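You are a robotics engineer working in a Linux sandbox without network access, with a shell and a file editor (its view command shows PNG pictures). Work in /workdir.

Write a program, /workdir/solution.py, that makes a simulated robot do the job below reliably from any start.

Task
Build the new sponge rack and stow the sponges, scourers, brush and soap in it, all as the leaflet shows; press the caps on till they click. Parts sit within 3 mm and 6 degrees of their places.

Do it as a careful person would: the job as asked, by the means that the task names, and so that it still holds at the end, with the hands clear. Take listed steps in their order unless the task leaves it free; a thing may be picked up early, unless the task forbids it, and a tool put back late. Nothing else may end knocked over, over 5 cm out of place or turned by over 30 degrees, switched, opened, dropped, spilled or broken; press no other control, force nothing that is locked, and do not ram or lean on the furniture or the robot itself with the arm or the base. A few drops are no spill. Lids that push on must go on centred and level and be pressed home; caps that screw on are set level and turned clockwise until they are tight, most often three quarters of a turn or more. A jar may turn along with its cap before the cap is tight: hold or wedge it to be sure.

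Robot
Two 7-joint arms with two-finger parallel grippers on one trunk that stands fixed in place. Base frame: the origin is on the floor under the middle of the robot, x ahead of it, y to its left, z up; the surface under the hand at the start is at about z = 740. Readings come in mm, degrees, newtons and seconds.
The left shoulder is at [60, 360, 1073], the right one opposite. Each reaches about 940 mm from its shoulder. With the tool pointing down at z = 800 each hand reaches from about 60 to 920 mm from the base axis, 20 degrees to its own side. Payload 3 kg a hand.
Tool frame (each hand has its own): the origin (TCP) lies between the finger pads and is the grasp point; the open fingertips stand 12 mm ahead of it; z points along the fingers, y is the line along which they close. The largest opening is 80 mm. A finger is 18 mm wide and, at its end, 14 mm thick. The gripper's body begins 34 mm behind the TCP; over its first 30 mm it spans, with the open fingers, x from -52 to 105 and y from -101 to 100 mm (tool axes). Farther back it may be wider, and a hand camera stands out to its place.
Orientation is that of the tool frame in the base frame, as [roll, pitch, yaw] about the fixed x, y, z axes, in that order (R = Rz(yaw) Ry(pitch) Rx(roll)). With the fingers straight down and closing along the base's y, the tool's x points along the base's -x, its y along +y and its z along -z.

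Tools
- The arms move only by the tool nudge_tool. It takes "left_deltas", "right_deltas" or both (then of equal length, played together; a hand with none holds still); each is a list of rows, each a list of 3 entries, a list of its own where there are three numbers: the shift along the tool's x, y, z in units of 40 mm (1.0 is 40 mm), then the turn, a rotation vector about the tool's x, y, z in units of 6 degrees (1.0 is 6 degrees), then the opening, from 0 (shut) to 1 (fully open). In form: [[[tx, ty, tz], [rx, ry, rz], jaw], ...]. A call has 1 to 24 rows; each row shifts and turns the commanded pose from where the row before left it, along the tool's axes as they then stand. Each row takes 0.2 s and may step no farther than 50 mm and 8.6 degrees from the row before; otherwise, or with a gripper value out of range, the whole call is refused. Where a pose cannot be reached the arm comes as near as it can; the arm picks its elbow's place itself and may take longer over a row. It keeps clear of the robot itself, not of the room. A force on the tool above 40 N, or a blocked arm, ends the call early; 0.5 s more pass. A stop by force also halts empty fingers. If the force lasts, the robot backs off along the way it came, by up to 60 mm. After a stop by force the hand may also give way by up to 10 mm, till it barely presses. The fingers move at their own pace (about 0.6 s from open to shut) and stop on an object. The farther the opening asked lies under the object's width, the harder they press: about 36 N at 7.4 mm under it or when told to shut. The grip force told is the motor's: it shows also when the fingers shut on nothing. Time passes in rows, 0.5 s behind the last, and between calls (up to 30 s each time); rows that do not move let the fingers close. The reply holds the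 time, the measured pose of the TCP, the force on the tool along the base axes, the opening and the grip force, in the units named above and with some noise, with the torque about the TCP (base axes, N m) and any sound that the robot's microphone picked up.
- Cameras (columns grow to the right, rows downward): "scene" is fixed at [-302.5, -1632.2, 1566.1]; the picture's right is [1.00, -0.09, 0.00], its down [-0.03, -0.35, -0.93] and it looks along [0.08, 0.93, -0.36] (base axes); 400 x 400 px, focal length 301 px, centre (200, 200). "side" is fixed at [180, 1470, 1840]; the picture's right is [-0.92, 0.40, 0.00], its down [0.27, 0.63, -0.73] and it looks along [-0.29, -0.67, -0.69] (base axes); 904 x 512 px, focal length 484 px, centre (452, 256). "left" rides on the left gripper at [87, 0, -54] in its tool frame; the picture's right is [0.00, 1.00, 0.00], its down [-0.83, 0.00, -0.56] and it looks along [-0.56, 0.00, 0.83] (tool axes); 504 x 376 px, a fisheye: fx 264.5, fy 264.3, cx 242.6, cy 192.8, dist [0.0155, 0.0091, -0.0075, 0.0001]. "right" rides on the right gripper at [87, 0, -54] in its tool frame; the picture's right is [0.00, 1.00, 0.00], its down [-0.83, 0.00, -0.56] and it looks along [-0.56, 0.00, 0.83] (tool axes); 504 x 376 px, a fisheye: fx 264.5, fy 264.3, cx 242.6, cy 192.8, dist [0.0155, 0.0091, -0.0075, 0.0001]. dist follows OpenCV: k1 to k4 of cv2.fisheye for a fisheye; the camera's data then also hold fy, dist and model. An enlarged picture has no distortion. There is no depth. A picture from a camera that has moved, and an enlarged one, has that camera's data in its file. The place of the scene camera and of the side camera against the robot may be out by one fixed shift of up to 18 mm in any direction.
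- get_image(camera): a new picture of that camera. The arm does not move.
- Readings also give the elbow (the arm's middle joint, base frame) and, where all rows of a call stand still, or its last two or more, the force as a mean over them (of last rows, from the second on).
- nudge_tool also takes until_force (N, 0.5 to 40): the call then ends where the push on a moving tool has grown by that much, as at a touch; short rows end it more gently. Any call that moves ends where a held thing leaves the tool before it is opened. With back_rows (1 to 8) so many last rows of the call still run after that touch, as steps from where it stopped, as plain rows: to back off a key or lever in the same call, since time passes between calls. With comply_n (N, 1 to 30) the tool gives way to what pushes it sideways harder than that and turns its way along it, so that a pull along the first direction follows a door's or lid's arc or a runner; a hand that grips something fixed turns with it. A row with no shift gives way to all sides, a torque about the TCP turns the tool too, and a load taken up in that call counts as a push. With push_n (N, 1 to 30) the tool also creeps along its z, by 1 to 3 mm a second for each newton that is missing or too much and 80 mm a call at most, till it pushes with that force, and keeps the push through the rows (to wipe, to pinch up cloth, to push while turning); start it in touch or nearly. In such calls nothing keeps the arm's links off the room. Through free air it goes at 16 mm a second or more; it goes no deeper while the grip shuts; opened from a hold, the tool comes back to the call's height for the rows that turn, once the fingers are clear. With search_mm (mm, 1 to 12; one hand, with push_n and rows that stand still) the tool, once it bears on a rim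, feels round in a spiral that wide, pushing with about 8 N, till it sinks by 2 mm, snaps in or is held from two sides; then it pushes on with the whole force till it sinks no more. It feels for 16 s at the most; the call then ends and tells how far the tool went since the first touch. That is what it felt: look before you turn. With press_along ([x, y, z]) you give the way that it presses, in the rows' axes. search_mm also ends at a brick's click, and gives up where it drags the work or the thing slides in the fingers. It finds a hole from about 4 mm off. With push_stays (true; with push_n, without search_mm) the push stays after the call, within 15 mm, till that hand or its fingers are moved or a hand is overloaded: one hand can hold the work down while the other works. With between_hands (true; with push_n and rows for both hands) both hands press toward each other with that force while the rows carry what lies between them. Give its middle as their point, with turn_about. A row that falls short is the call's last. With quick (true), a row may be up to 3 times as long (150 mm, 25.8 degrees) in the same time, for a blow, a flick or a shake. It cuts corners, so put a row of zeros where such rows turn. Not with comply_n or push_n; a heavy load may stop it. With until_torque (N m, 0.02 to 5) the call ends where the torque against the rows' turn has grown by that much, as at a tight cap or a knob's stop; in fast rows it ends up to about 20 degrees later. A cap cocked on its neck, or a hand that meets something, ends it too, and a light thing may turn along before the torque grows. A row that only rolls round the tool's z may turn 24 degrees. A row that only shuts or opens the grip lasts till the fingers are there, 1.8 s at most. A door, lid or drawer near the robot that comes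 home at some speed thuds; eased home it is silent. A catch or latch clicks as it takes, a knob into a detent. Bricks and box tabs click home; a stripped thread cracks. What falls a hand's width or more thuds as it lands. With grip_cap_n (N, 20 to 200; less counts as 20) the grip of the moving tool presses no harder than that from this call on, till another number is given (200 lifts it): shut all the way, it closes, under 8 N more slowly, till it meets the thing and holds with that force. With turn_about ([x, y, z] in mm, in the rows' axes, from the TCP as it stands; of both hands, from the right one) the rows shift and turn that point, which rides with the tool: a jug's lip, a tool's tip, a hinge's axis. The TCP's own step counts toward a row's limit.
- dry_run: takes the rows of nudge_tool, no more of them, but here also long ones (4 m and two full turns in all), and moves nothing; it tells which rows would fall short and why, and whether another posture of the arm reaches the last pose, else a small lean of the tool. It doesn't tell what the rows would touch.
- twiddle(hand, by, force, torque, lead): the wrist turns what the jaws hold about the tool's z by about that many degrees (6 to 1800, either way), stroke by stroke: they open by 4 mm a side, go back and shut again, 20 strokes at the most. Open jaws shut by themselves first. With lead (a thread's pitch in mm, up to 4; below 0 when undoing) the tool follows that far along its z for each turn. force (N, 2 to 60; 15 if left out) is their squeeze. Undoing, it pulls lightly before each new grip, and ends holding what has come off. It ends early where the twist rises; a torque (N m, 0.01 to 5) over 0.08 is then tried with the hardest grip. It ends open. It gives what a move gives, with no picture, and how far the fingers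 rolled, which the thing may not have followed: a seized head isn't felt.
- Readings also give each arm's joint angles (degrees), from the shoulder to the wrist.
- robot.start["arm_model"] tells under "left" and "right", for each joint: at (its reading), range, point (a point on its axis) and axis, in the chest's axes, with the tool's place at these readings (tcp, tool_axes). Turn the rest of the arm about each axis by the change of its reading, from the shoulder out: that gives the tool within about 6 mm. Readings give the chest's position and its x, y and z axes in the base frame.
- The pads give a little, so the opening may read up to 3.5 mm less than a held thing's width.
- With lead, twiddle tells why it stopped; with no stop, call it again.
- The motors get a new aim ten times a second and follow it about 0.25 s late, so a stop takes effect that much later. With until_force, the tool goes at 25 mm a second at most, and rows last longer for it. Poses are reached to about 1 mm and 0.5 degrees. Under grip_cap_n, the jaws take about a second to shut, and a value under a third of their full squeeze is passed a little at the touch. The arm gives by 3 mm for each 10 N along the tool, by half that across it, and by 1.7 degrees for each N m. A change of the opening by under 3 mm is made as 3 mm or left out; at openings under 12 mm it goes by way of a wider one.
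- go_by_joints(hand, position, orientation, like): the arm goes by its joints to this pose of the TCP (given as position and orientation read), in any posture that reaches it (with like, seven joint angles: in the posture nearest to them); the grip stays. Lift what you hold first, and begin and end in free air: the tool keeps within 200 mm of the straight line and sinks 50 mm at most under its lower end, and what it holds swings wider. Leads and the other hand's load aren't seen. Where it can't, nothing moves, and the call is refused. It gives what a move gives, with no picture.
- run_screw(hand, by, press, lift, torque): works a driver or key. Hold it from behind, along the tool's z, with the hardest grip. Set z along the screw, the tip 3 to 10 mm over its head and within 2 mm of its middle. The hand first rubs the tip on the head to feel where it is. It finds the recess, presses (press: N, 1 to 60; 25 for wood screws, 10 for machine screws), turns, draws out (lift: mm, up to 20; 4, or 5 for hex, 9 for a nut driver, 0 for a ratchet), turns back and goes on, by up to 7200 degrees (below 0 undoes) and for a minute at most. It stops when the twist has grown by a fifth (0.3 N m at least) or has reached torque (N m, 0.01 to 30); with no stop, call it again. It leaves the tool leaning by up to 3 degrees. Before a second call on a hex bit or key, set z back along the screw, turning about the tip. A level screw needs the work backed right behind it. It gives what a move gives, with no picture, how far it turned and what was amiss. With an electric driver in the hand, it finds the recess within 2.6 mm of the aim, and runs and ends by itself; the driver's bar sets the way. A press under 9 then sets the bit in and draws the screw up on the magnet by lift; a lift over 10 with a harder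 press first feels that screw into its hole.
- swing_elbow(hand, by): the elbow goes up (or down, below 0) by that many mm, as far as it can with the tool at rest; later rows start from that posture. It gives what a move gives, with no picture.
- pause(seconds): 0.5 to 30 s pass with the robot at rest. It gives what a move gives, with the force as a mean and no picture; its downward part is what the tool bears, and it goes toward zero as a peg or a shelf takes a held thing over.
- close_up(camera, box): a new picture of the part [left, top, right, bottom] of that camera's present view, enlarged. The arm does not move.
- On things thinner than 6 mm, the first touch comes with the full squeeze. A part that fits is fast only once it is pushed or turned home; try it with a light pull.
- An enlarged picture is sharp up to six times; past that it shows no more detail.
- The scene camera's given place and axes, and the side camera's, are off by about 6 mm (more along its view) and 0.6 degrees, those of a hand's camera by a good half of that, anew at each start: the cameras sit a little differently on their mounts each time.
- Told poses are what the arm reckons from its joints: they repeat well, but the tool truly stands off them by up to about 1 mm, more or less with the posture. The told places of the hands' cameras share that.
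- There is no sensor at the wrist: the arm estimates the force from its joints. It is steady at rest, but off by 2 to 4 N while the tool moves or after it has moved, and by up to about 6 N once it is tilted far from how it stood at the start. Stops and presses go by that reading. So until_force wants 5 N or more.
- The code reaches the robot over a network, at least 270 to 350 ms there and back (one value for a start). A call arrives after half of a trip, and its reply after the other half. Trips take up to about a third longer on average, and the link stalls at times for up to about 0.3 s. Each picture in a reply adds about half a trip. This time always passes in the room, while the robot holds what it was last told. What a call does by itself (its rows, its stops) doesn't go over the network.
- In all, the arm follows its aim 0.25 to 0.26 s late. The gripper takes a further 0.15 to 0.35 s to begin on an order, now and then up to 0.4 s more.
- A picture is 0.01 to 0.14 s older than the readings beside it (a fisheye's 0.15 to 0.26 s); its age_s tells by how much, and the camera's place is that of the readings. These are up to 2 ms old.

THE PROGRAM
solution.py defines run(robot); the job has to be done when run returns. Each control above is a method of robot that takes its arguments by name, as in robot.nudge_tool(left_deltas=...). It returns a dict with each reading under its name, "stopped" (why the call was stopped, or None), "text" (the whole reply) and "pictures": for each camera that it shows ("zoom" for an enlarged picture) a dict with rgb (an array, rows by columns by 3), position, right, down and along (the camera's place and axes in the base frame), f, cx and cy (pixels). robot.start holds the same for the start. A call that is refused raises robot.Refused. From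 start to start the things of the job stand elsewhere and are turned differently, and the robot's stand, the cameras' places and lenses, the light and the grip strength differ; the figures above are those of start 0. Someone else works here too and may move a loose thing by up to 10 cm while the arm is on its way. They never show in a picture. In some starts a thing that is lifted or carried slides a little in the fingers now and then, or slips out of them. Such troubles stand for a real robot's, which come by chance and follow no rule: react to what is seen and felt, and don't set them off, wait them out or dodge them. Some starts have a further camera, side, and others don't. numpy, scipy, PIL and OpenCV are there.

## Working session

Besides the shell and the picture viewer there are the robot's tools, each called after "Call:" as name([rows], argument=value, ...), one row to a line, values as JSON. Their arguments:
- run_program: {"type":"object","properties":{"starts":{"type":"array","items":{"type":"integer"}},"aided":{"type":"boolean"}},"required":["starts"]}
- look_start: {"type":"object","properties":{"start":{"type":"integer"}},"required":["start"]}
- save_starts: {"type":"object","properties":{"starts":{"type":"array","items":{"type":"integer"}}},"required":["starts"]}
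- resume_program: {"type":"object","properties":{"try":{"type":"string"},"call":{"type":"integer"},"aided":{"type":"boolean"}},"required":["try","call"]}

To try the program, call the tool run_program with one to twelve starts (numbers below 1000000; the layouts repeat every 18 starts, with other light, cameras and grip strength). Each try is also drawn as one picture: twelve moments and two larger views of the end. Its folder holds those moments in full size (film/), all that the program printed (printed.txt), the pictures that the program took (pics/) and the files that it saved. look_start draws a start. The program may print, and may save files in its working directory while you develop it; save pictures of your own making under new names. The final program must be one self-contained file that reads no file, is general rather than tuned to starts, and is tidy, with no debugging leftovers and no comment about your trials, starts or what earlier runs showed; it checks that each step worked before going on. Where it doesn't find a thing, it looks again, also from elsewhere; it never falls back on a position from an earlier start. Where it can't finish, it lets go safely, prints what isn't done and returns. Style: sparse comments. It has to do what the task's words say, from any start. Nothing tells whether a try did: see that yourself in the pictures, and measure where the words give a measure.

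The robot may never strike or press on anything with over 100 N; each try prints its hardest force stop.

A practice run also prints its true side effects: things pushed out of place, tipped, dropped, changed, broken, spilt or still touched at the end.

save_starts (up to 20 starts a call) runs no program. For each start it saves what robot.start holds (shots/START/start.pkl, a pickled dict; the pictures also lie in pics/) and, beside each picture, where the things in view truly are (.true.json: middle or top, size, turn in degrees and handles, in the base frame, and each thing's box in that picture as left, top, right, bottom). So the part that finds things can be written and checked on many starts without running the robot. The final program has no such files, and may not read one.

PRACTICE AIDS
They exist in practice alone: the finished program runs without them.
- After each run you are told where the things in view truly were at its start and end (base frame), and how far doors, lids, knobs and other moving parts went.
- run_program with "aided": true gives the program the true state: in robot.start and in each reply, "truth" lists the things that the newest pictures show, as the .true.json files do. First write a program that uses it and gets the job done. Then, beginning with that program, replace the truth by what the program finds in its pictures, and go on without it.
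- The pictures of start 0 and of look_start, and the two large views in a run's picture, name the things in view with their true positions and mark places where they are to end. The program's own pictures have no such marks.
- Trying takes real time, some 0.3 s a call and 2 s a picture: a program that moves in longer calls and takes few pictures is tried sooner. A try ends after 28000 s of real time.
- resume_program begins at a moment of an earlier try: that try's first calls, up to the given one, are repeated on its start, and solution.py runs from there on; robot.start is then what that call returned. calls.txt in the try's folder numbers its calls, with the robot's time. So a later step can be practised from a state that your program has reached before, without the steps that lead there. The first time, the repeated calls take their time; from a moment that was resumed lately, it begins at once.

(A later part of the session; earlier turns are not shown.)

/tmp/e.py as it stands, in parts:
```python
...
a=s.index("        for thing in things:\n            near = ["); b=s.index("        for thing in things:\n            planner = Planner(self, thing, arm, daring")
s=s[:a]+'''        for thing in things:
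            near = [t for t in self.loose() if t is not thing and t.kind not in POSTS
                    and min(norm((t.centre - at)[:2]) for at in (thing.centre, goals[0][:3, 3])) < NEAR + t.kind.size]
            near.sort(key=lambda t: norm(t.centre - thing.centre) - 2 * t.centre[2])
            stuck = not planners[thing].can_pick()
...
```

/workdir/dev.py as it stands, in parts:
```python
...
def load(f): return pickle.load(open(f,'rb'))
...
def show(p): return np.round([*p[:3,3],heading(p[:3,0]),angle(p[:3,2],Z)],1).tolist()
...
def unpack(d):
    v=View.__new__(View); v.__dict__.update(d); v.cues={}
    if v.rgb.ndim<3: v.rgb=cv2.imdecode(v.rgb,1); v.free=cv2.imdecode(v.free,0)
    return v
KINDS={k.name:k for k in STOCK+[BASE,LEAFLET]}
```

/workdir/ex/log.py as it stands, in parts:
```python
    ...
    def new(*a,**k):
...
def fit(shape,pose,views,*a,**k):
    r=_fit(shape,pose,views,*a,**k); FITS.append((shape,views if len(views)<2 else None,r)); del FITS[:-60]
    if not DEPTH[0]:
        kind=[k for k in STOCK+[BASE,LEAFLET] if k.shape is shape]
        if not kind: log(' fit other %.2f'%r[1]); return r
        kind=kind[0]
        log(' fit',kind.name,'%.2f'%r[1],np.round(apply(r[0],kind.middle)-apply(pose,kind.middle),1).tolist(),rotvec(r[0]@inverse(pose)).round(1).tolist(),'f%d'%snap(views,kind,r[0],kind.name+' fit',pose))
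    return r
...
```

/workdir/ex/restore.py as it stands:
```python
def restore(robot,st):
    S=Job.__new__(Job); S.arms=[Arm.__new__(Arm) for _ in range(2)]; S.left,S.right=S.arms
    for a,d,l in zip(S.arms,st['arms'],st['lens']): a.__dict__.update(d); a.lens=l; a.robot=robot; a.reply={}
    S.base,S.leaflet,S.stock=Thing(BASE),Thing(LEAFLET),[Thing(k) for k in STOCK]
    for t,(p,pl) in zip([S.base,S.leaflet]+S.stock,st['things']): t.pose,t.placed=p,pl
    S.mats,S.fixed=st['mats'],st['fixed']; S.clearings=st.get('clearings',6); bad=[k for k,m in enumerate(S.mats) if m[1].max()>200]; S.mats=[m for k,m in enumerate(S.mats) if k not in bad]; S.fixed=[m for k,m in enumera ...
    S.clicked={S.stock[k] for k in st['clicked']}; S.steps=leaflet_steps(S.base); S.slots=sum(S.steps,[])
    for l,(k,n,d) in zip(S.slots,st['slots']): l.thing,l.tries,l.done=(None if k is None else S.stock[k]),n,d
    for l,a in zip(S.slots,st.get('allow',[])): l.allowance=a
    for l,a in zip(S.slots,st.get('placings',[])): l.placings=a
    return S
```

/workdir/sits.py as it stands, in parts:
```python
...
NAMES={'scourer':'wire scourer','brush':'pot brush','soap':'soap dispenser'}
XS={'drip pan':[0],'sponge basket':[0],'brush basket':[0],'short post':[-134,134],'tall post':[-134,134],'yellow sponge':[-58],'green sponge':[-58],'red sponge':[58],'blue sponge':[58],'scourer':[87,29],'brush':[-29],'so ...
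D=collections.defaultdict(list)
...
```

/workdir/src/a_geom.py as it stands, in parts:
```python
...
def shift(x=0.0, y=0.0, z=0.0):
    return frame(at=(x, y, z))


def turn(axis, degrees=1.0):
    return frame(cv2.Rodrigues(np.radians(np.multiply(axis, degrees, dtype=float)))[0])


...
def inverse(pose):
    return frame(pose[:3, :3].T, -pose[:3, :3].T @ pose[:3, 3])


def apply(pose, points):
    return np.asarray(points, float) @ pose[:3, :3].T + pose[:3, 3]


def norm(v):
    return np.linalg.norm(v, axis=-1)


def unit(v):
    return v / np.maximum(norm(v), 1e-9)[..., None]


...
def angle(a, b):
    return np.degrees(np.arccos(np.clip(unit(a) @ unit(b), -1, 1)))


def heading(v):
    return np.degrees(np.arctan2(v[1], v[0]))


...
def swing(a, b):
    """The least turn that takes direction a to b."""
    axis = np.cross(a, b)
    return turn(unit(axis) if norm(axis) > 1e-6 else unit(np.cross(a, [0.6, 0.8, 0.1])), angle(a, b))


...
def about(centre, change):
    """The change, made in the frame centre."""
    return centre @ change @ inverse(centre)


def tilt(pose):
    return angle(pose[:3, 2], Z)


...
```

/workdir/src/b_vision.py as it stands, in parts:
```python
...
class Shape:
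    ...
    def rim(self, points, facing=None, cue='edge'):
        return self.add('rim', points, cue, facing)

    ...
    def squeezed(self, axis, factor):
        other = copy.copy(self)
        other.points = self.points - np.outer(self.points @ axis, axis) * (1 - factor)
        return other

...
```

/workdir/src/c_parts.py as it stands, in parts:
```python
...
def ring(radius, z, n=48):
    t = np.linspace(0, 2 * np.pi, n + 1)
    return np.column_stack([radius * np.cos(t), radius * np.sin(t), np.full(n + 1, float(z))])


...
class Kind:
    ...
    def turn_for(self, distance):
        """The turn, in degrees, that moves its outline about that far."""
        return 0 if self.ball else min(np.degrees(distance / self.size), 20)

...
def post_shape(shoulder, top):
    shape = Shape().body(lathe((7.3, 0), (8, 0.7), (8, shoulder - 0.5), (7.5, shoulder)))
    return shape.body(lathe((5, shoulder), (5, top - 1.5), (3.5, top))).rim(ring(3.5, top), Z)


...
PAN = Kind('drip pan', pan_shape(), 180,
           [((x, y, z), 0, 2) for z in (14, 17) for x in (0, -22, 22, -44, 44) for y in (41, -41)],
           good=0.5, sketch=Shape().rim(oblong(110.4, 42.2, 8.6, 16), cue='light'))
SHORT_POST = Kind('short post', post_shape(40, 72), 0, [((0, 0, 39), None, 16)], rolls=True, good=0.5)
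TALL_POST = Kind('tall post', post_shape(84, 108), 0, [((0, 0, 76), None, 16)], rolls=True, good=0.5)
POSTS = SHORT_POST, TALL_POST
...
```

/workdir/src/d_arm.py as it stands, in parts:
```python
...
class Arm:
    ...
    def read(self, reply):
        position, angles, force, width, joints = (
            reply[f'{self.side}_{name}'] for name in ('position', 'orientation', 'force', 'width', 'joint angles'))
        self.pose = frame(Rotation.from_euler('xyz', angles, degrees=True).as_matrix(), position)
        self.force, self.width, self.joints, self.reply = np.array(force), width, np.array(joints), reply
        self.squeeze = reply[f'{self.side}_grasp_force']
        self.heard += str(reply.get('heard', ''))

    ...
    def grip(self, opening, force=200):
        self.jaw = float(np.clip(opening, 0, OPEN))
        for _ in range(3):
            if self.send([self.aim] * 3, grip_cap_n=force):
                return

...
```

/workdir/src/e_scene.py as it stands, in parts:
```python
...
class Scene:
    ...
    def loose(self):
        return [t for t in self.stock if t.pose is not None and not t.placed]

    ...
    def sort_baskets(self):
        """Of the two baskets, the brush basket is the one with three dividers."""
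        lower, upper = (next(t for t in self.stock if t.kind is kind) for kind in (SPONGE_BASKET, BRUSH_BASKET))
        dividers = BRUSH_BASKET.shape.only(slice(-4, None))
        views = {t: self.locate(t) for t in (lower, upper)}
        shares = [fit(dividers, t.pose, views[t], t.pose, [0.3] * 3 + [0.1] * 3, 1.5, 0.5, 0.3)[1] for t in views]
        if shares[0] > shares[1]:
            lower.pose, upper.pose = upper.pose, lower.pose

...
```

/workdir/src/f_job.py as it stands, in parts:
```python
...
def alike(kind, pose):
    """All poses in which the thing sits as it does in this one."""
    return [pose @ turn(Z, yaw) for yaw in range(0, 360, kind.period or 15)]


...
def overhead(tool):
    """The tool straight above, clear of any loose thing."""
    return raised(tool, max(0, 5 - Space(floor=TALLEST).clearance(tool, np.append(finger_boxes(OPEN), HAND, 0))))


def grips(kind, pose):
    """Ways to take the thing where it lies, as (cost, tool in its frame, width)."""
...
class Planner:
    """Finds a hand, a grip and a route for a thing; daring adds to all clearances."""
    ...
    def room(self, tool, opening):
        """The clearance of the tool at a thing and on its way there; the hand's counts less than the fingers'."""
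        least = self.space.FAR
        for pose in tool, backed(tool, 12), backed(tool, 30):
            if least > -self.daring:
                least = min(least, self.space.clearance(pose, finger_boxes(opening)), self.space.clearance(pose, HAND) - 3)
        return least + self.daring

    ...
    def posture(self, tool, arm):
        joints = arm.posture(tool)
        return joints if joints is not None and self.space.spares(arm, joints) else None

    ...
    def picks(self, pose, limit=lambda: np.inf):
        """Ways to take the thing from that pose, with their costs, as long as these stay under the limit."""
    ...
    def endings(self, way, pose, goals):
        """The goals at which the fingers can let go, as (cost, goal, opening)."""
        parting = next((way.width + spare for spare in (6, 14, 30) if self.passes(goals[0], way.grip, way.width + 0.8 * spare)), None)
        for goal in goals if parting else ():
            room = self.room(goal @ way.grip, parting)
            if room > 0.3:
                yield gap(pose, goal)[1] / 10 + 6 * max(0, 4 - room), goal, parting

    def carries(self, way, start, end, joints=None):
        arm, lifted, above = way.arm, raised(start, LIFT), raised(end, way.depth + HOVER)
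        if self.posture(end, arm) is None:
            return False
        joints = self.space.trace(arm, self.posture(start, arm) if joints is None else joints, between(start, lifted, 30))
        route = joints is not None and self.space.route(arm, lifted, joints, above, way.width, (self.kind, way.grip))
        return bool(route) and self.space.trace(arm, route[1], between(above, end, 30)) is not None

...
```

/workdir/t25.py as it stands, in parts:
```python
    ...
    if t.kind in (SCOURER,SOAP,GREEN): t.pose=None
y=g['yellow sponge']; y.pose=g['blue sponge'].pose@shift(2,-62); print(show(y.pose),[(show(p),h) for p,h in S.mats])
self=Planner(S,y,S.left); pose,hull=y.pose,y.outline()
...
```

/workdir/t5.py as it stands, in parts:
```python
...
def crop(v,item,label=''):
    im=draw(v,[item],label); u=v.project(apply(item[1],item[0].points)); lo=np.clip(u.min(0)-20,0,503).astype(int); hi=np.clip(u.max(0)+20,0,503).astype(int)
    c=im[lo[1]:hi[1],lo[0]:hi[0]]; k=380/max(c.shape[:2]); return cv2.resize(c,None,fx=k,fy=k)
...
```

```bash
cd /workdir && cat > ge.py <<'E'
from dev import *
D=load('/tmp/grips.pkl')
def setup(d):
    kind=KINDS[d['name']]; v=unpack(d['view']); tool=d['tool']; grip=d['grip']
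    width=[w for p,_,w in kind.holds][0]
    shape=kind.shape.squeezed(grip[:3,1],d['width']/width) if kind.soft else kind.shape
    centre=tool@swing(Z,unit(tool[2,:3]*[1,0,1]))
    return kind,v,tool,shape,centre,tool@inverse(grip)
def profile(d,shapes={},drops=range(-4,29,2),fx=0,fz=1.0):
    kind,v,tool,shape,centre,before=setup(d); shape=shapes.get(kind,shape)
    out=[]
    for z in drops:
        guess=about(centre,shift(0,0,-z))@before
        pose,share=fit(shape,guess,[v],centre,[fx,0.3,fz,0.5,kind.turn_for(1),0.5],2.0,max(kind.rough,0.6),0.15)
        out.append((share,-(apply(pose,kind.middle)-apply(before,kind.middle))[2]))
    true=None if not d['true'] else apply(before,kind.middle)[2]-d['true']['centre'][2]
    return np.array(out),true
if __name__=='__main__':
    for name in sys.argv[1:]:
        for d in [d for d in D if d['name']==name][::4]:
            o,t=profile(d)
            print(d['run'],d['n'],'true %s'%(t if t is None else round(t,1)),' '.join('%2.0f'%(100*s) for s in o[:,0]),'| best at %.1f'%o[o[:,0].argmax(),1])
E
time python ge.py 'drip pan' 'tall post' 'short post'
```

```text
019_start11 25 true 0.2 20 29 32 34 36 27 25 22 41 45 53 35 24 25 17 16 19 | best at 15.9
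019_start12 32 true -0.4 40 40 52 55 40 24 33 28 25 27 28 26 21 16 14 12 14 | best at 0.4
019_start4 24 true -1.0 43 38 43 29  9 12 19 18 18 22 28 12 10  7  2  6 18 | best at -3.3
019_start6 24 true -0.2 33 81 80 61 23 30 25 28 30 35 27 26 19 28 29 32 33 | best at -0.7
021_start10 30 true -0.0 62 63 38 42 34 25 21 21 29 30 24 30 23 26 14 24 12 | best at -1.9
021_start10 40 true -0.4 27 34 42 43 22 22 25 32 38 32 29 25 25 19 20 17 20 | best at 0.3
021_start14 25 true -0.2 30 36 76 79 77 30 34 26 29 25 33 35 31 25 29 28 22 | best at 1.1
021_start14 34 true 1.1 31 29 56 77 75 51 34 34 30 28 34 35 31 34 27 25 21 | best at 2.4
021_start7 25 true -0.9 23 41 40 35 35 26 29 31 35 36 49 30 25 16 16 17 17 | best at 15.4
021_start9 25 true 0.1 35 68 79 85 45 36 29 32 34 29 33 35 33 29 25 31 36 | best at 0.7
022_start14 31 true -0.9 50 73 59 72 61 26 32 23 28 43 44 36 30 18 24 19 19 | best at -1.3
022_start15 47 true -0.3 35 58 56 46 42 25 23 38 38 32 46 46 48 15 13 13 14 | best at -0.6
022_start15 85 true 0.1 21 32 46 46 46 20 17 26 24 40 44 40 34 19 22 19 17 | best at 0.2
022_start15 101 true 0.8 27 43 58 57 58 30 23 39 46 56 49 39 34 27 34 27 27 | best at 0.3
022_start22 41 true 0.2 22 27 20 33 24 20 15 25 25 34 29 32 25 22 21 20  8 | best at 15.7
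022_start23 54 true 0.4 29 43 42 52 54 25 28 31 32 39 43 21 22 14  9  8 12 | best at 1.6
022_start24 46 true -0.9 32 52 63 76 75 35 27 27 27 32 31 26 22 13 13 12 15 | best at 0.4
022_start8 42 true -1.4 28 52 77 76 37 26 37 33 40 39 41 26 37 17 22 19 19 | best at -0.2
022_start8 70 true -1.2 35 41 52 53 54 26 27 33 37 38 33 28 28 22 19 17 20 | best at 0.9
023_start15 45 true 1.5 34 36 66 64 58 30 33 31 27 32 34 30 31 24 24 20 12 | best at 0.3
023_start17 34 true 0.3 40 58 87 87 62 40 32 31 35 29 41 40 36 22 27 27 18 | best at 0.6
023_start21 30 true 0.5 48 71 74 60 25 29 27 30 29 32 33 30 33 28 27 23 21 | best at -0.4
023_start29 32 true -0.5 23 30 35 35 32 21 25 33 41 39 42 32 14 22 24 20 17 | best at 16.0
023_start34 45 true -0.3 33 48 50 56 45 28 28 42 36 38 40 51 37 18 24 19 16 | best at 0.6
023_start8 45 true -0.7 35 41 51 51 52 25 26 33 34 46 38 39 37 21 26 15 14 | best at 0.8
019_start12 102 true -1.3 51 57 79 71 60 53 43 34 31 38 32 40 38 34 37 30 41 | best at -0.1
019_start16 89 true -1.4 53 53 57 71 54 50 28 32 32 32 36 35 33 37 42 42 46 | best at 2.0
019_start6 105 true -0.6 64 61 76 73 58 48 41 39 34 41 45 47 42 44 48 46 50 | best at -0.1
021_start10 104 true -0.5 60 90 93 74 48 41 39 38 37 46 47 45 41 45 47 41 42 | best at 0.0
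021_start13 94 true -0.4 52 53 72 74 40 42 39 30 33 37 39 36 35 36 44 56 44 | best at 1.7
021_start7 89 true -0.2 47 56 59 59 38 44 46 42 45 52 49 47 42 40 51 62 52 | best at 26.0
021_start8 89 true -1.3 64 61 77 82 64 61 50 40 41 35 43 43 43 40 44 38 37 | best at 2.1
021_start9 89 true -1.0 64 56 81 79 68 62 40 44 40 45 49 44 43 47 54 47 49 | best at 0.1
022_start13 153 true -0.9 63 71 79 82 62 61 49 44 40 42 44 43 55 54 52 47 52 | best at 2.0
022_start14 165 true -1.3 70 57 72 66 62 56 44 44 41 44 50 46 47 42 55 41 46 | best at 0.0
022_start22 178 true -0.5 56 64 80 74 56 63 42 37 41 43 46 49 51 43 44 42 47 | best at 0.1
022_start23 206 true -0.3 56 59 82 74 60 48 38 32 36 35 39 42 36 34 41 39 38 | best at 0.0
022_start24 192 true -1.0 53 59 77 65 54 63 45 42 37 38 37 38 40 40 43 45 47 | best at 0.0
022_start8 242 true -1.4 55 56 68 78 67 65 50 37 37 41 39 46 38 34 38 41 42 | best at 1.9
023_start15 184 true 1.0 61 69 87 83 69 56 41 32 34 31 48 44 37 42 39 44 36 | best at 0.0
023_start17 190 true 0.4 76 68 94 81 60 47 45 46 52 51 54 48 61 58 62 45 52 | best at 0.1
023_start21 183 true -0.9 64 68 76 71 61 41 36 32 33 35 40 39 37 31 45 32 42 | best at -0.0
023_start21 197 true 25.2 33 47 36 38 37 38 33 33 39 50 36 37 41 45 94 93 73 | best at 24.7
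023_start21 215 true -1.1 48 53 87 86 26 39 26 15 14 10 11 11 12 12 10 10 11 | best at -0.1
023_start29 208 true 0.1 64 72 76 76 52 52 44 47 44 46 48 41 56 59 57 42 45 | best at 0.1
023_start34 189 true -0.0 51 57 65 66 64 47 45 45 43 44 44 47 49 53 48 48 53 | best at 2.0
023_start8 221 true -2.2 56 60 59 71 79 69 53 44 38 39 39 49 43 39 50 37 41 | best at 3.8
019_start11 33 true -0.3 62 77 74 53 48 38 33 35 38 36 31 27 37 34 35 45 42 | best at -1.8
019_start12 40 true -0.1 41 48 67 52 43 40 39 25 33 32 30 26 28 32 34 33 38 | best at 0.1
019_start16 32 true -0.7 54 66 70 48 40 31 32 29 33 27 29 28 28 30 28 31 30 | best at -0.4
019_start4 32 true -1.1 60 82 85 52 50 47 50 45 29 37 30 30 32 36 39 35 40 | best at -0.4
019_start5 32 true -0.4 63 62 85 57 49 40 34 31 36 29 28 27 30 34 27 27 31 | best at -0.1
019_start6 38 true -0.2 56 79 86 51 48 41 33 27 33 34 32 25 27 29 31 29 27 | best at -0.4
021_start10 47 true 0.1 58 63 77 58 49 45 32 31 38 34 33 33 39 40 38 35 38 | best at -0.0
021_start13 32 true -0.6 45 51 70 51 49 49 51 36 37 35 40 36 30 36 40 41 38 | best at -0.0
021_start14 48 true -1.5 66 98 97 51 66 55 54 47 46 43 33 32 33 33 29 34 32 | best at -1.4
021_start14 58 true -0.7 49 71 76 69 69 69 60 43 38 42 33 31 30 25 31 28 37 | best at -0.1
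021_start7 41 true -0.4 49 54 72 42 53 58 45 38 37 34 36 35 37 39 39 42 46 | best at -0.1
021_start8 41 true -2.2 52 69 77 45 44 46 54 60 41 39 39 39 36 31 35 39 35 | best at -0.3
021_start9 41 true -0.5 52 69 82 53 44 64 60 44 40 39 38 39 40 35 39 37 43 | best at -0.2
022_start13 63 true -1.1 59 98 96 66 68 66 58 43 39 36 41 28 28 30 33 29 32 | best at -1.6
022_start14 74 true -0.8 59 94 90 72 68 60 58 36 43 45 42 39 34 38 37 39 38 | best at -1.6
022_start17 64 true -0.8 30 72 71 41 49 50 47 28 26 32 24 21 22 26 24 30 33 | best at -1.5
022_start22 72 true -0.8 47 66 73 62 68 61 57 39 36 30 27 23 26 27 25 32 32 | best at -0.2
022_start23 83 true -0.2 60 66 88 57 48 44 34 33 35 35 30 32 30 35 38 36 37 | best at -0.1
022_start24 90 true -1.2 36 67 69 34 27 42 32 35 34 33 30 33 33 26 21 35 35 | best at -0.3
022_start8 106 true -2.4 51 85 77 45 43 51 48 37 31 31 30 29 30 32 31 28 33 | best at -1.6
023_start15 84 true -1.6 53 63 82 50 52 53 48 52 36 30 27 31 34 29 27 33 33 | best at -0.0
023_start17 65 true -1.2 46 70 65 32 28 35 33 34 25 28 26 28 28 34 28 34 31 | best at -1.8
023_start19 70 true 0.4 36 37 51 43 29 21 27 27 23 23 20 18 19 21 20 25 30 | best at -0.0
023_start19 74 true -0.6 58 58 65 58 78 81 71 61 37 42 33 31 28 29 29 34 32 | best at 5.9
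023_start21 64 true -0.7 52 64 67 49 46 44 33 30 35 33 35 32 36 37 41 40 40 | best at -0.2
023_start29 78 true -0.3 60 93 91 50 55 54 46 40 42 34 36 34 35 37 32 35 41 | best at -1.5
023_start34 76 true -0.5 49 60 65 56 46 50 36 32 31 31 30 32 24 26 31 33 25 | best at -0.1
023_start8 85 true -2.8 53 57 77 53 46 44 45 30 32 28 30 30 34 29 29 32 30 | best at -0.1
real	0m14.024s
user	0m14.022s
sys	0m0.200s
```

```bash
cd /workdir && cat > ge2.py <<'E'
from ge import *
def P2(sh,top): return post_shape(sh,top).rim(ring(7.7,sh),Z)
SH={SHORT_POST:P2(40,72),TALL_POST:P2(84,108)}
def estimate(d,shapes,drop=0,lean0=0,gain=1.25,verbose=False):
    kind,v,tool,shape,centre,before=setup(d); shape=shapes.get(kind,shape)
    nominal=before
    before=about(centre,turn(Y,-lean0)@shift(0,0,drop))@before
    def best(drops,leans,freedom):
        found=[]
        for z,lean in itertools.product(drops,leans):
            guess=about(centre,shift(0,0,-z)@turn(Y,lean))@before
            pose,share=fit(shape,guess,[v],centre,[0,0.3,1,0.5,freedom,0.5],2.5,max(kind.rough,0.6),0.15)
            found.append((share*(1-0.006*z),pose))
        return max(found,key=lambda o:o[0])
    limit=min(6-apply(inverse(tool)@before,kind.hull)[:,2].min(),30)
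    share,pose=best((0,),(0,),kind.turn_for(1)); s0=share
    other=best(np.arange(3,max(limit,4),3),(0,),kind.turn_for(1))
    if other[0]>gain*share: share,pose=other
    if share<kind.good:
        sw=kind.turn_for(5)
        other=best((0,4,8),{-sw,sw},sw/2)
        if other[0]>gain*share: share,pose=other
    true=np.array(d['true']['centre']) if d['true'] else apply(nominal,kind.middle)
    err=apply(inverse(tool),apply(pose,kind.middle))-apply(inverse(tool),true)
    return s0,share,err,tilt(pose),(d['true'] or {}).get('tilt'),limit
if __name__=='__main__':
  for name in sys.argv[1:]:
    for shapes in ({},SH) if 'post' in name else ({},):
        for drop,lean in (0,0),(5,0),(0,4):
            R=[(d,estimate(d,shapes,drop,lean)) for d in D if d['name']==name]
            E=np.array([r[2] for _,r in R]); bad=[(d['run'],d['n'],round(r[0],2),round(r[1],2),r[2].round().astype(int).tolist(),round(r[3]),r[4]) for d,r in R if abs(r[2][2])>3.2 or abs(r[3]-(r[4] or 0))>3]
            print(name,'rim' if shapes else '',drop,lean,'n',len(R),'bad',len(bad),'mean',E.mean(0).round(1),'sd',E.std(0).round(1),'share',np.percentile([r[1] for _,r in R],[5,50]).round(2),str(bad[:4]).replace('np.float64','').replace(', ',','))
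E
time python ge2.py 'tall post' 'short post'  'drip pan'
```

```text
tall post  0 0 n 86 bad 1 mean [0.1 0.1 0.8] sd [0.6 0.4 0.9] share [0.62 0.8 ] [('021_start7',97,(0.54),(0.72),[-1,1,4],0,0)]
tall post  5 0 n 86 bad 30 mean [-0.1  0.1 -1.4] sd [0.6 0.4 6.9] share [0.54 0.76] [('019_start12',102,(0.5),(0.5),[0,0,-4],0,0),('019_start16',89,(0.55),(0.55),[0,0,-4],1,0),('019_start16',90,(0.38),(0.65),[-1,0,5],1,1),('021_start10',112,(0.44),(0.67),[-2,0,-5],7,0)]
tall post  0 4 n 86 bad 71 mean [-1.4  0.1  0.6] sd [1.  0.4 1.6] share [0.52 0.6 ] [('019_start12',102,(0.54),(0.54),[-2,0,1],4,0),('019_start12',103,(0.63),(0.63),[-1,0,1],4,0),('019_start12',110,(0.52),(0.52),[-2,0,2],4,0),('019_start12',111,(0.51),(0.51),[-2,-1,1],4,0)]
tall post rim 0 0 n 86 bad 0 mean [0.1 0.1 0.8] sd [0.6 0.4 0.9] share [0.58 0.72] []
tall post rim 5 0 n 86 bad 23 mean [-0.   0.1 -1.4] sd [0.6 0.4 6.3] share [0.46 0.67] [('019_start16',89,(0.56),(0.56),[0,0,-4],1,0),('021_start10',112,(0.42),(0.55),[-2,0,0],6,0),('021_start8',89,(0.54),(0.54),[1,0,-4],0,0),('021_start8',97,(0.51),(0.51),[1,0,-4],0,0)]
tall post rim 0 4 n 86 bad 72 mean [-1.5  0.1  0.3] sd [0.8 0.4 1.2] share [0.56 0.64] [('019_start12',102,(0.56),(0.56),[-2,0,1],4,0),('019_start12',103,(0.65),(0.65),[-1,0,1],4,0),('019_start12',110,(0.59),(0.59),[-2,0,1],3,0),('019_start12',111,(0.64),(0.64),[-2,-1,0],3,0)]
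short post  0 0 n 110 bad 4 mean [-0.1  0.1  0.8] sd [0.6 0.5 0.9] share [0.6  0.77] [('022_start22',73,(0.59),(0.59),[0,0,1],8,4),('023_start19',73,(0.56),(0.56),[0,1,0],0,6),('023_start19',74,(0.66),(0.66),[0,1,1],0,9),('023_start19',75,(0.5),(0.65),[1,1,6],0,11)]
short post  5 0 n 110 bad 32 mean [-0.1  0.1 -0.2] sd [0.6 0.5 2.6] share [0.53 0.7 ] [('019_start16',32,(0.52),(0.52),[0,0,-4],0,0),('019_start4',40,(0.5),(0.5),[-1,-1,-5],0,1),('019_start4',41,(0.6),(0.6),[0,-1,-5],0,1),('019_start6',46,(0.55),(0.55),[0,1,-4],0,1)]
short post  0 4 n 110 bad 77 mean [-0.4  0.1  2.7] sd [0.6 0.5 1.5] share [0.52 0.74] [('019_start11',33,(0.57),(0.77),[0,1,3],4,1),('019_start11',34,(0.55),(0.83),[0,1,4],4,1),('019_start11',42,(0.55),(0.76),[-1,0,3],4,2),('019_start12',41,(0.5),(0.65),[0,0,4],4,2)]
short post rim 0 0 n 110 bad 3 mean [-0.1  0.1  0.7] sd [0.6 0.5 0.7] share [0.59 0.73] [('022_start22',73,(0.65),(0.65),[0,0,1],8,4),('023_start19',73,(0.6),(0.6),[0,1,0],0,6),('023_start19',74,(0.56),(0.56),[0,1,0],0,9)]
short post rim 5 0 n 110 bad 16 mean [-0.1  0.1  0.1] sd [0.6 0.5 2. ] share [0.51 0.68] [('019_start4',32,(0.64),(0.64),[-1,0,-4],1,1),('019_start4',40,(0.5),(0.5),[-1,-1,-5],0,1),('019_start4',41,(0.53),(0.53),[0,-1,-5],0,1),('021_start14',57,(0.49),(0.63),[0,1,4],7,1)]
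short post rim 0 4 n 110 bad 42 mean [-0.3  0.1  0.9] sd [0.6 0.5 1.1] share [0.53 0.64] [('019_start12',49,(0.53),(0.53),[0,0,1],4,1),('019_start16',32,(0.61),(0.61),[0,0,0],4,0),('019_start16',33,(0.57),(0.57),[0,0,-1],4,0),('019_start5',33,(0.61),(0.61),[0,1,0],4,1)]
drip pan  0 0 n 98 bad 1 mean [ 0.7 -0.   0.4] sd [0.7 0.7 0.7] share [0.35 0.61] [('021_start14',26,(0.34),(0.68),[0,0,3],0,1)]
drip pan  5 0 n 98 bad 2 mean [ 0.7 -0.   0.4] sd [0.7 0.7 1.2] share [0.36 0.61] [('019_start4',25,(0.47),(0.47),[2,1,-4],2,2),('021_start14',26,(0.23),(0.63),[0,0,4],0,1)]
drip pan  0 4 n 98 bad 18 mean [ 0.5 -0.   0.7] sd [0.8 0.7 2.1] share [0.29 0.56] [('019_start11',25,(0.28),(0.28),[0,1,1],4,0),('019_start11',26,(0.29),(0.29),[-1,0,0],4,0),('019_start4',24,(0.37),(0.37),[-1,0,5],4,0),('019_start4',25,(0.24),(0.4),[1,1,6],3,2)]
real	2m23.967s
user	2m23.798s
sys	0m0.223s
```

```bash
cd /workdir && cat > ge3.py <<'E'
from ge import *
def P2(sh,top): return post_shape(sh,top).rim(ring(7.7,sh),Z)
SH={SHORT_POST:P2(40,72),TALL_POST:P2(84,108)}
def estimate(d,drop=0,lean0=0,touched=False,fx=0,gain=1.15,pen=0.006):
    kind,v,tool,shape,centre,before=setup(d); shape=SH.get(kind,shape)
    nominal=before
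    before=about(centre,turn(Y,-lean0)@shift(0,0,drop))@before
    def best(drops,leans,fz,freedom):
        found=[]
        for z,lean in itertools.product(drops,leans):
            guess=about(centre,shift(0,0,-z)@turn(Y,lean))@before
            pose,share=fit(shape,guess,[v],centre,[fx,0.3,fz,0.5,freedom,0.5],2.5,max(kind.rough,0.6),0.15)
            found.append((share*(1-pen*z)/(gain if z or lean else 1),pose))
        return max(found,key=lambda o:o[0])
    limit=min(6-apply(inverse(tool)@before,kind.hull)[:,2].min(),30); sw=kind.turn_for(3)
    drops=np.arange(0,max(limit,4),3)
    if kind in POSTS:
        share,pose=best((0,),np.arange(-4,5)*sw/2,0,1) if touched else best(drops,(0,),1,0)
    else:
        share,pose=best(drops,(0,),1,kind.turn_for(1))
        if share<kind.good or touched:
            share,pose=max((share,pose),best(drops[:3],{-sw,sw,2*sw,-2*sw},1,sw/2),key=lambda o:o[0])
    true=np.array(d['true']['centre']) if d['true'] else apply(nominal,kind.middle)
    err=apply(inverse(tool),apply(pose,kind.middle))-apply(inverse(tool),true)
    return share,err,tilt(pose),(d['true'] or {}).get('tilt') or 0,tilt(nominal)
def ev(name,drop,lean,step=1,**k):
    R=[(d,estimate(d,drop,lean,**k)) for d in [d for d in D if d['name']==name][::step]]
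    E=np.array([r[1] for _,r in R]); bad=[(d['run'][1:].replace('_start','_'),d['n'],round(r[0],2),r[1].round().astype(int).tolist(),round(r[2]),r[3]) for d,r in R if abs(r[1]).max()>3.2 or abs(r[2]-(r[3] if d['true'] and 'scourer' not in name else r[4]))>3]
    print(name,drop,lean,k,'n',len(R),'bad',len(bad),'mean',E.mean(0).round(1),'sd',E.std(0).round(1),'sh',np.percentile([r[0] for _,r in R],[5,50]).round(2),str(bad[:4]).replace('np.float64','').replace(', ',','),flush=True)
if __name__=='__main__':
  if sys.argv[1]=='a':
    for name in 'short post','tall post':
        ev(name,0,0); ev(name,5,0,2); ev(name,20,0,2); ev(name,0,0,touched=True); ev(name,0,5,2,touched=True)
    for name in 'sponge basket','brush basket','soap','brush':
        ev(name,0,0); ev(name,5,0,2); ev(name,0,4,2)
  else:
    for name in 'red sponge','green sponge','yellow sponge','blue sponge':
        ev(name,0,0); ev(name,0,0,fx=1); ev(name,5,0,2); ev(name,0,6,2)
    for name in 'cap','scourer':
        ev(name,0,0); ev(name,4,0,2)
E
(python ge3.py a > /tmp/a.txt &  python ge3.py b > /tmp/b.txt; wait); cat /tmp/a.txt /tmp/b.txt
```

```text
short post 0 0 {} n 110 bad 4 mean [-0.   0.1  0.7] sd [0.6 0.5 0.9] sh [0.51 0.72] [('22_22',73,(0.64),[0,0,1],8,4),('23_19',73,(0.6),[0,1,0],0,6),('23_19',74,(0.58),[0,1,0],0,9),('23_19',75,(0.5),[1,1,6],0,11)]
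short post 5 0 {} n 55 bad 3 mean [-0.1  0.1  0.5] sd [0.6 0.5 1.5] sh [0.47 0.59] [('19_4',40,(0.5),[-1,-1,-5],0,1),('22_23',83,(0.6),[0,0,-5],0,1),('23_19',74,(0.51),[0,1,5],0,9)]
short post 20 0 {} n 55 bad 2 mean [-0.1  0.1  0.3] sd [0.6 0.5 2.9] sh [0.42 0.54] [('21_9',33,(0.53),[0,-1,-19],0,1),('23_19',74,(0.47),[0,1,5],0,9)]
short post 0 0 {'touched': True} n 110 bad 1 mean [-0.1  0.1  0.9] sd [0.6 0.5 0.7] sh [0.52 0.7 ] [('23_19',71,(0.44),[0,1,0],5,0)]
short post 0 5 {'touched': True} n 55 bad 17 mean [-0.2  0.1  0.9] sd [0.6 0.5 0.7] sh [0.5  0.65] [('19_12',40,(0.65),[-1,-1,0],5,2),('19_16',32,(0.61),[0,0,1],5,0),('19_16',40,(0.63),[-1,1,1],5,1),('19_4',40,(0.62),[-1,-1,0],5,1)]
tall post 0 0 {} n 86 bad 0 mean [-0.   0.1  0.8] sd [0.6 0.4 0.8] sh [0.53 0.7 ] []
tall post 5 0 {} n 43 bad 12 mean [-0.1  0.1 -1.3] sd [0.6 0.4 6.8] sh [0.47 0.56] [('19_16',89,(0.56),[0,0,-4],1,0),('21_8',89,(0.53),[1,0,-4],0,0),('21_9',97,(0.55),[1,0,-3],0,0),('22_22',178,(0.51),[0,0,-5],0,0)]
tall post 20 0 {} n 43 bad 28 mean [ -0.3   0.1 -11.8] sd [ 1.   0.4 10. ] sh [0.43 0.54] [('19_12',102,(0.47),[0,0,-19],0,0),('19_12',110,(0.5),[0,0,-18],0,0),('19_16',97,(0.53),[0,0,-19],0,1),('19_6',113,(0.56),[-1,0,-19],0,0)]
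tall post 0 0 {'touched': True} n 86 bad 6 mean [ 0.1  0.1 -1.1] sd [0.6 0.4 6.6] sh [0.48 0.72] [('23_21',195,(0.64),[1,0,-25],5,1),('23_21',196,(0.47),[0,0,-25],1,4),('23_21',197,(0.47),[0,0,-25],1,4),('23_21',198,(0.48),[0,0,-24],1,4)]
tall post 0 5 {'touched': True} n 43 bad 8 mean [-0.4  0.2 -1.1] sd [1.2 0.4 6.6] sh [0.47 0.61] [('19_16',97,(0.57),[-2,0,1],5,1),('21_10',112,(0.57),[-2,0,0],5,0),('22_23',218,(0.65),[-2,0,0],5,0),('22_8',256,(0.59),[-1,1,2],5,0)]
sponge basket 0 0 {} n 53 bad 0 mean [ 1.   0.1 -0.9] sd [0.5 0.4 0.6] sh [0.35 0.47] []
sponge basket 5 0 {} n 27 bad 0 mean [ 1.   0.2 -1.1] sd [0.6 0.4 0.5] sh [0.38 0.43] []
sponge basket 0 4 {} n 27 bad 0 mean [ 0.9  0.2 -0.7] sd [0.6 0.4 0.5] sh [0.37 0.4 ] []
brush basket 0 0 {} n 40 bad 0 mean [ 1.   0.1 -1.1] sd [0.5 0.5 0.6] sh [0.37 0.44] []
brush basket 5 0 {} n 20 bad 0 mean [ 1.1  0.1 -1.3] sd [0.6 0.5 0.5] sh [0.3  0.39] []
brush basket 0 4 {} n 20 bad 0 mean [ 1.   0.1 -1. ] sd [0.6 0.5 0.7] sh [0.29 0.38] []
soap 0 0 {} n 48 bad 1 mean [0.5 0.2 0.5] sd [0.9 0.5 0.8] sh [0.43 0.6 ] [('23_34',277,(0.33),[-3,-1,3],6,1)]
soap 5 0 {} n 24 bad 0 mean [0.8 0.2 0.6] sd [0.8 0.5 0.6] sh [0.4 0.5] []
soap 0 4 {} n 24 bad 5 mean [0.2 0.1 0.7] sd [1.3 0.6 1.3] sh [0.34 0.5 ] [('21_10',178,(0.64),[-1,-1,1],3,0),('23_15',273,(0.47),[-3,0,0],4,0),('23_21',313,(0.47),[-2,0,0],4,0),('23_34',276,(0.33),[-3,-1,6],4,1)]
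brush 0 0 {} n 39 bad 2 mean [-1.   0.1  1.4] sd [0.9 0.5 0.8] sh [0.47 0.78] [('21_9',151,(0.36),[-2,-1,4],5,0),('21_9',162,(0.76),[-1,0,3],0,0)]
brush 5 0 {} n 20 bad 3 mean [-0.4  0.1  1. ] sd [1.6 0.6 1.1] sh [0.47 0.67] [('21_9',151,(0.42),[2,-1,2],11,0),('22_24',286,(0.48),[4,0,-3],0,1),('23_8',294,(0.47),[2,-1,1],11,0)]
brush 0 4 {} n 20 bad 10 mean [-2.  -0.1  1.4] sd [1.1 0.6 1. ] sh [0.43 0.57] [('21_10',169,(0.83),[-2,-1,2],14,17),('21_9',151,(0.4),[-2,-1,3],4,0),('21_9',163,(0.58),[-2,0,3],4,0),('22_22',268,(0.6),[-3,0,1],3,0)]
red sponge 0 0 {} n 57 bad 2 mean [ 1.   0.1 -0. ] sd [1.  0.4 1. ] sh [0.65 0.96] [('22_17',114,(0.72),[3,0,-2],1,0),('23_8',150,(0.66),[5,0,-3],3,1)]
red sponge 0 0 {'fx': 1} n 57 bad 1 mean [ 1.   0.1 -0.1] sd [0.9 0.4 0.9] sh [0.66 0.96] [('23_8',150,(0.67),[4,0,-3],3,1)]
red sponge 5 0 {} n 29 bad 1 mean [ 1.1 -0.  -0.2] sd [1.1 0.5 1.1] sh [0.57 0.81] [('23_8',150,(0.55),[4,0,-2],0,1)]
red sponge 0 6 {} n 29 bad 8 mean [ 0.9 -0.  -0.1] sd [1.2 0.5 1.5] sh [0.58 0.81] [('19_4',62,(0.56),[-1,0,2],5,0),('21_13',66,(0.69),[1,0,-1],5,0),('21_8',66,(0.72),[2,0,-1],6,1),('21_9',66,(0.58),[0,-1,5],5,0)]
green sponge 0 0 {} n 52 bad 3 mean [ 1.3  0.  -0.4] sd [0.9 0.5 1. ] sh [0.41 0.86] [('22_24',155,(0.76),[3,-1,-1],1,1),('23_29',156,(0.29),[2,-1,-3],6,1),('23_34',149,(0.58),[0,0,-1],15,9)]
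green sponge 0 0 {'fx': 1} n 52 bad 2 mean [ 1.3  0.  -0.2] sd [0.8 0.5 1.3] sh [0.48 0.94] [('19_16',73,(0.46),[0,0,4],11,9),('19_16',74,(0.5),[-1,0,4],1,2)]
green sponge 5 0 {} n 26 bad 2 mean [ 1.3  0.1 -0.6] sd [0.9 0.5 1.3] sh [0.39 0.76] [('22_24',155,(0.73),[3,-1,-1],1,1),('23_34',149,(0.49),[0,0,-2],15,9)]
green sponge 0 6 {} n 26 bad 12 mean [ 0.9  0.1 -0.7] sd [0.9 0.5 1.4] sh [0.47 0.67] [('19_12',86,(0.67),[0,0,0],5,0),('19_16',73,(0.44),[0,0,1],14,9),('19_6',89,(0.61),[1,0,-2],5,0),('21_10',88,(0.71),[1,0,-2],6,0)]
yellow sponge 0 0 {} n 54 bad 1 mean [ 1.4  0.  -0.3] sd [0.8 0.4 0.8] sh [0.58 0.95] [('22_17',238,(0.54),[-1,0,0],3,0)]
yellow sponge 0 0 {'fx': 1} n 54 bad 1 mean [ 1.3  0.  -0.2] sd [0.6 0.4 0.8] sh [0.67 0.97] [('22_17',238,(0.65),[2,0,-2],5,0)]
yellow sponge 5 0 {} n 27 bad 1 mean [ 1.6  0.1 -0.4] sd [0.8 0.4 1. ] sh [0.54 0.8 ] [('22_17',237,(0.37),[0,1,-3],8,0)]
yellow sponge 0 6 {} n 27 bad 19 mean [ 0.9  0.1 -0.6] sd [1.  0.5 1. ] sh [0.55 0.68] [('19_4',70,(0.56),[-1,-1,-1],6,0),('19_5',57,(0.58),[0,0,-1],5,0),('21_10',72,(0.58),[2,0,-1],5,0),('21_13',57,(0.65),[-1,-1,0],6,0)]
blue sponge 0 0 {} n 44 bad 0 mean [ 1.  -0.   0.1] sd [0.6 0.5 0.9] sh [0.69 0.9 ] []
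blue sponge 0 0 {'fx': 1} n 44 bad 0 mean [ 1.1 -0.   0. ] sd [0.7 0.5 0.9] sh [0.81 0.91] []
blue sponge 5 0 {} n 22 bad 0 mean [ 1.  -0.1  0.4] sd [0.7 0.4 0.7] sh [0.61 0.76] []
blue sponge 0 6 {} n 22 bad 4 mean [ 0.9 -0.1  0.1] sd [0.8 0.4 1.5] sh [0.6  0.77] [('19_4',78,(0.6),[0,0,5],16,11),('21_13',78,(0.61),[0,0,-1],5,0),('22_13',142,(0.72),[0,0,-1],5,0),('23_15',173,(0.76),[0,1,-3],6,0)]
cap 0 0 {} n 88 bad 0 mean [-0.  0. -0.] sd [0.4 0.1 0.6] sh [0.51 0.85] []
cap 4 0 {} n 44 bad 6 mean [ 0.1  0.  -0.2] sd [0.3 0.1 0.9] sh [0.48 0.75] [('19_16',114,(0.77),[0,0,0],94,0),('21_9',129,(0.57),[0,0,4],110,0),('22_13',187,(0.45),[0,0,0],5,0),('22_13',189,(0.44),[0,0,0],5,0)]
scourer 0 0 {} n 82 bad 1 mean [-0.3 -0.   1.1] sd [1.2 0.4 0.8] sh [0.6  0.77] [('22_24',249,(0.45),[-3,0,4],0,0)]
scourer 4 0 {} n 41 bad 0 mean [-0.3  0.1  0.2] sd [1.2 0.4 1.3] sh [0.62 0.73] []
```

```bash
cd /workdir && grep STOCK runs/023_start19/log.txt | sed 's/.*mats//' ; ls runs/023_start19/state*.pkl | tr '\n' ' ' | sed 's#runs/023_start19/##g'; echo; grep -E '^(41[5-9]|42[0-3]) ' runs/023_start19/joints.txt | cut -c1-200; ls runs/023_start30/state*.pkl | tr '\n' ' '| sed 's#runs/023_start30/##g'; echo;  grep -E '^(21[5-9]|22[0-3]) ' runs/023_start30/joints.txt | cut -c1-200; python - <<'E'
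from PIL import Image
L=[('023_start19',92),('023_start19',93),('023_start30',29),('023_start30',40)]
M=Image.new('RGB',(504*4,504))
for k,(r,n) in enumerate(L): M.paste(Image.open(f'runs/{r}/f{n:03d}.jpg').crop((0,0,504,504)),(504*(k%4),504*(k//4)))
M.save('v/a.png')
E
```

```text
 [([437.0, 431.5, 750.0, 7.3, 0.0], [159.0, 125.0]), ([358.0, 99.0, 750.0, 90.0, 0.0], [149.0, 74.0]), ([455.0, -207.0, 750.0, 0.0, 0.0], [159.0, 129.0])] cpu 87
state193.pkl state208.pkl state241.pkl state247.pkl state286.pkl state290.pkl state356.pkl state424.pkl state450.pkl state472.pkl state492.pkl state518.pkl state543.pkl state568.pkl 
415 nudge_tool right [553.2, -173.7, 972.1] [-179.8, -28.5, 165.1] [-0.1, 17.9, 17.1, 108.9, 9.6, 78.7, 28.3] [-2.9, 2.8, 1.6] 80.0 0.0
416 nudge_tool right [434.0, 120.3, 872.9] [-179.6, -43.3, 178.3] [21.9, 47.0, 27.6, 85.6, 11.1, 81.9, 44.0] [-1.7, 3.7, 1.2] 80.0 0.1
417 nudge_tool right [436.5, 119.3, 874.3] [179.5, -42.8, 178.3] [21.5, 46.4, 27.7, 86.4, 11.5, 80.9, 43.7] [-2.3, 4.0, 2.2] 80.0 0.1
418 nudge_tool right [436.2, 119.3, 874.1] [179.5, -42.9, 178.3] [21.5, 46.4, 27.7, 86.4, 11.5, 80.9, 43.7] [-2.4, 4.2, 2.5] 23.8 0.1
419 nudge_tool right [436.3, 119.9, 813.1] [179.5, -42.9, 178.3] [23.0, 52.5, 26.0, 85.0, 10.2, 76.6, 42.0] [-1.9, 3.2, 0.6] 23.8 0.1
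421 nudge_tool right [435.8, 119.6, 815.5] [179.4, -44.9, 178.9] [22.8, 53.6, 26.3, 83.2, 10.6, 79.2, 41.6] [-2.4, 3.0, 0.1] 23.8 0.1
422 nudge_tool right [436.1, 119.8, 765.7] [179.5, -44.9, 178.8] [24.2, 59.3, 24.8, 80.5, 9.6, 76.5, 40.3] [-3.8, 3.4, 2.1] 23.8 0.1
423 nudge_tool right [436.0, 119.9, 810.3] [179.4, -44.9, 178.9] [23.2, 54.1, 25.8, 83.0, 10.7, 78.8, 41.4] [-2.7, 3.6, -0.3] 23.8 0.1
state198.pkl state223.pkl state262.pkl state276.pkl state291.pkl state303.pkl state317.pkl state329.pkl state344.pkl 
216 nudge_tool right [291.5, 299.2, 872.6] [-179.9, 9.7, -90.1] [40.8, 41.7, 33.1, 98.8, -28.4, 38.7, -3.3] [-1.0, -0.6, -0.4] 79.7 0.0
217 nudge_tool right [291.7, 299.1, 872.6] [-179.9, 9.7, -90.1] [40.8, 41.7, 33.1, 98.8, -28.4, 38.7, -3.4] [-1.2, -0.6, -1.1] 10.4 0.2
218 nudge_tool right [292.0, 298.7, 817.9] [-179.9, 9.7, -90.1] [43.3, 47.1, 29.6, 97.6, -31.2, 34.1, -1.9] [-0.3, 0.4, -1.3] 10.4 0.1
220 nudge_tool right [291.9, 298.6, 817.9] [-179.9, 9.7, -90.1] [43.2, 47.1, 29.7, 97.7, -31.2, 34.1, -1.9] [-0.2, 0.4, -1.3] 10.4 0.0
221 nudge_tool right [291.7, 298.4, 779.6] [-179.9, 9.7, -90.0] [45.1, 51.2, 27.2, 96.0, -32.8, 31.2, -1.0] [-0.8, -0.3, -0.7] 10.4 0.1
222 nudge_tool right [291.4, 297.8, 824.5] [-179.9, 9.7, -90.0] [43.1, 46.2, 29.8, 98.1, -30.6, 34.4, -2.2] [-0.9, 0.5, -0.6] 10.4 0.1
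223 nudge_tool right [291.3, 297.9, 824.5] [-179.9, 9.7, -90.0] [43.1, 46.2, 29.8, 98.1, -30.6, 34.4, -2.2] [-0.9, 0.3, -0.6] 80.0 0.1
```

View /workdir/v/a.png

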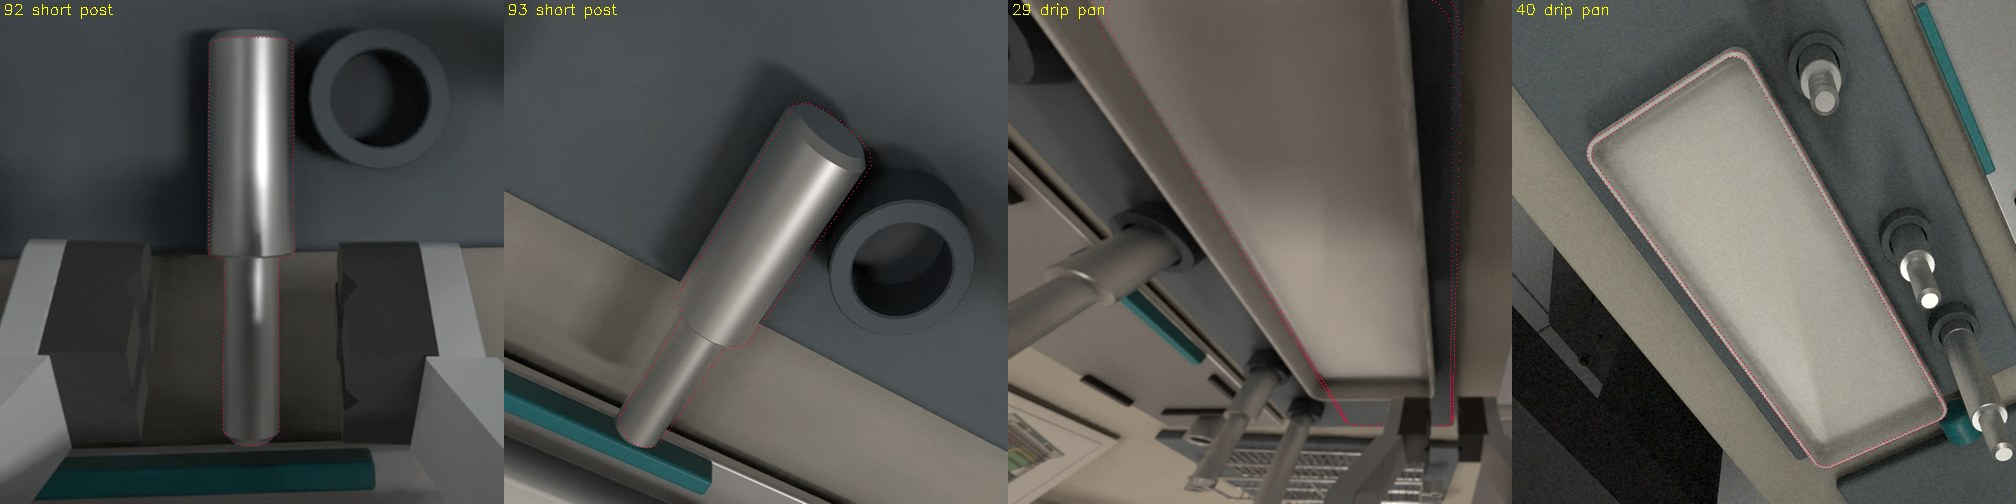

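```bash
cd /workdir && cat > t26.py <<'E'
from dev import *
exec(open('ex/restore.py').read())
S=restore(None,load('runs/023_start30/state276.pkl'))
slot=S.slots[0]; pan=[t for t in S.stock if t.kind is PAN][0]
print(show(pan.pose),[(t.kind.name,t.centre.round().tolist()) for t in S.loose() if norm(t.centre-pan.centre)<220])
for daring in 0,2:
  P=Planner(S,pan,S.right,daring=daring)
  goals=alike(PAN,slot.goal)
  for cost,way in P.picks(pan.pose):
    T=pan.pose@way.grip
    E=list(P.endings(way,pan.pose,goals))
    print(daring,round(cost),way.arm.side,T[:3,3].round(),round(heading(T[:3,1])-90),round(angle(T[:3,2],-Z)),way.opening,[(round(c),P.posture(g@way.grip,way.arm) is not None,P.carries(way,T,g@way.grip)) for c,g,_ in E])
P=Planner(S,pan,S.right)
for c,g,w in grips(PAN,pan.pose):
    T=pan.pose@g
    if T[0,3]<330 and T[2,3]>767 and angle(T[:3,2],-Z)<5: print(T[:3,3].round(),round(heading(T[:3,1])-90),round(P.room(T,10),1),[P.posture(t,a) is not None for a in S.arms for t in (T,overhead(T))])
E
python t26.py
```

```text
[341.0, 259.7, 749.0, 90.0, 0.0] [('cap', [383.0, 131.0, 750.0]), ('drip pan', [341.0, 260.0, 757.0]), ('tall post', [405.0, 195.0, 803.0]), ('tall post', [405.0, 405.0, 803.0]), ('short post', [405.0, 345.0, 785.0]), ('short post', [405.0, 255.0, 785.0])]
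0 67 right [300. 303. 766.] 90 10 10 [(18, False, False)]
0 81 right [300. 303. 766.] -90 10 10 [(18, False, False)]
0 92 right [300. 303. 769.] 90 10 15 [(18, False, False)]
0 106 right [300. 303. 769.] -90 10 15 [(18, False, False)]
2 57 right [300. 303. 766.] 90 10 15 [(18, False, False)]
2 71 right [300. 303. 766.] -90 10 15 [(18, False, False)]
2 90 right [300. 303. 769.] 90 10 22 [(18, False, False)]
2 104 right [300. 303. 769.] -90 10 22 [(18, False, False)]
[300. 260. 769.] 90 -5.6 [False, False, True, True]
[300. 260. 769.] -90 -5.6 [False, False, True, True]
[300. 238. 769.] 90 -5.6 [False, False, True, True]
[300. 238. 769.] -90 -5.6 [False, False, True, True]
[300. 282. 769.] 90 -4.3 [False, False, True, False]
[300. 282. 769.] -90 -4.3 [False, False, True, False]
[300. 216. 769.] 90 -7.8 [False, False, True, True]
[300. 216. 769.] -90 -7.8 [False, False, True, True]
[300. 304. 769.] 90 7.0 [False, False, False, False]
[300. 304. 769.] -90 7.0 [False, False, False, False]
```

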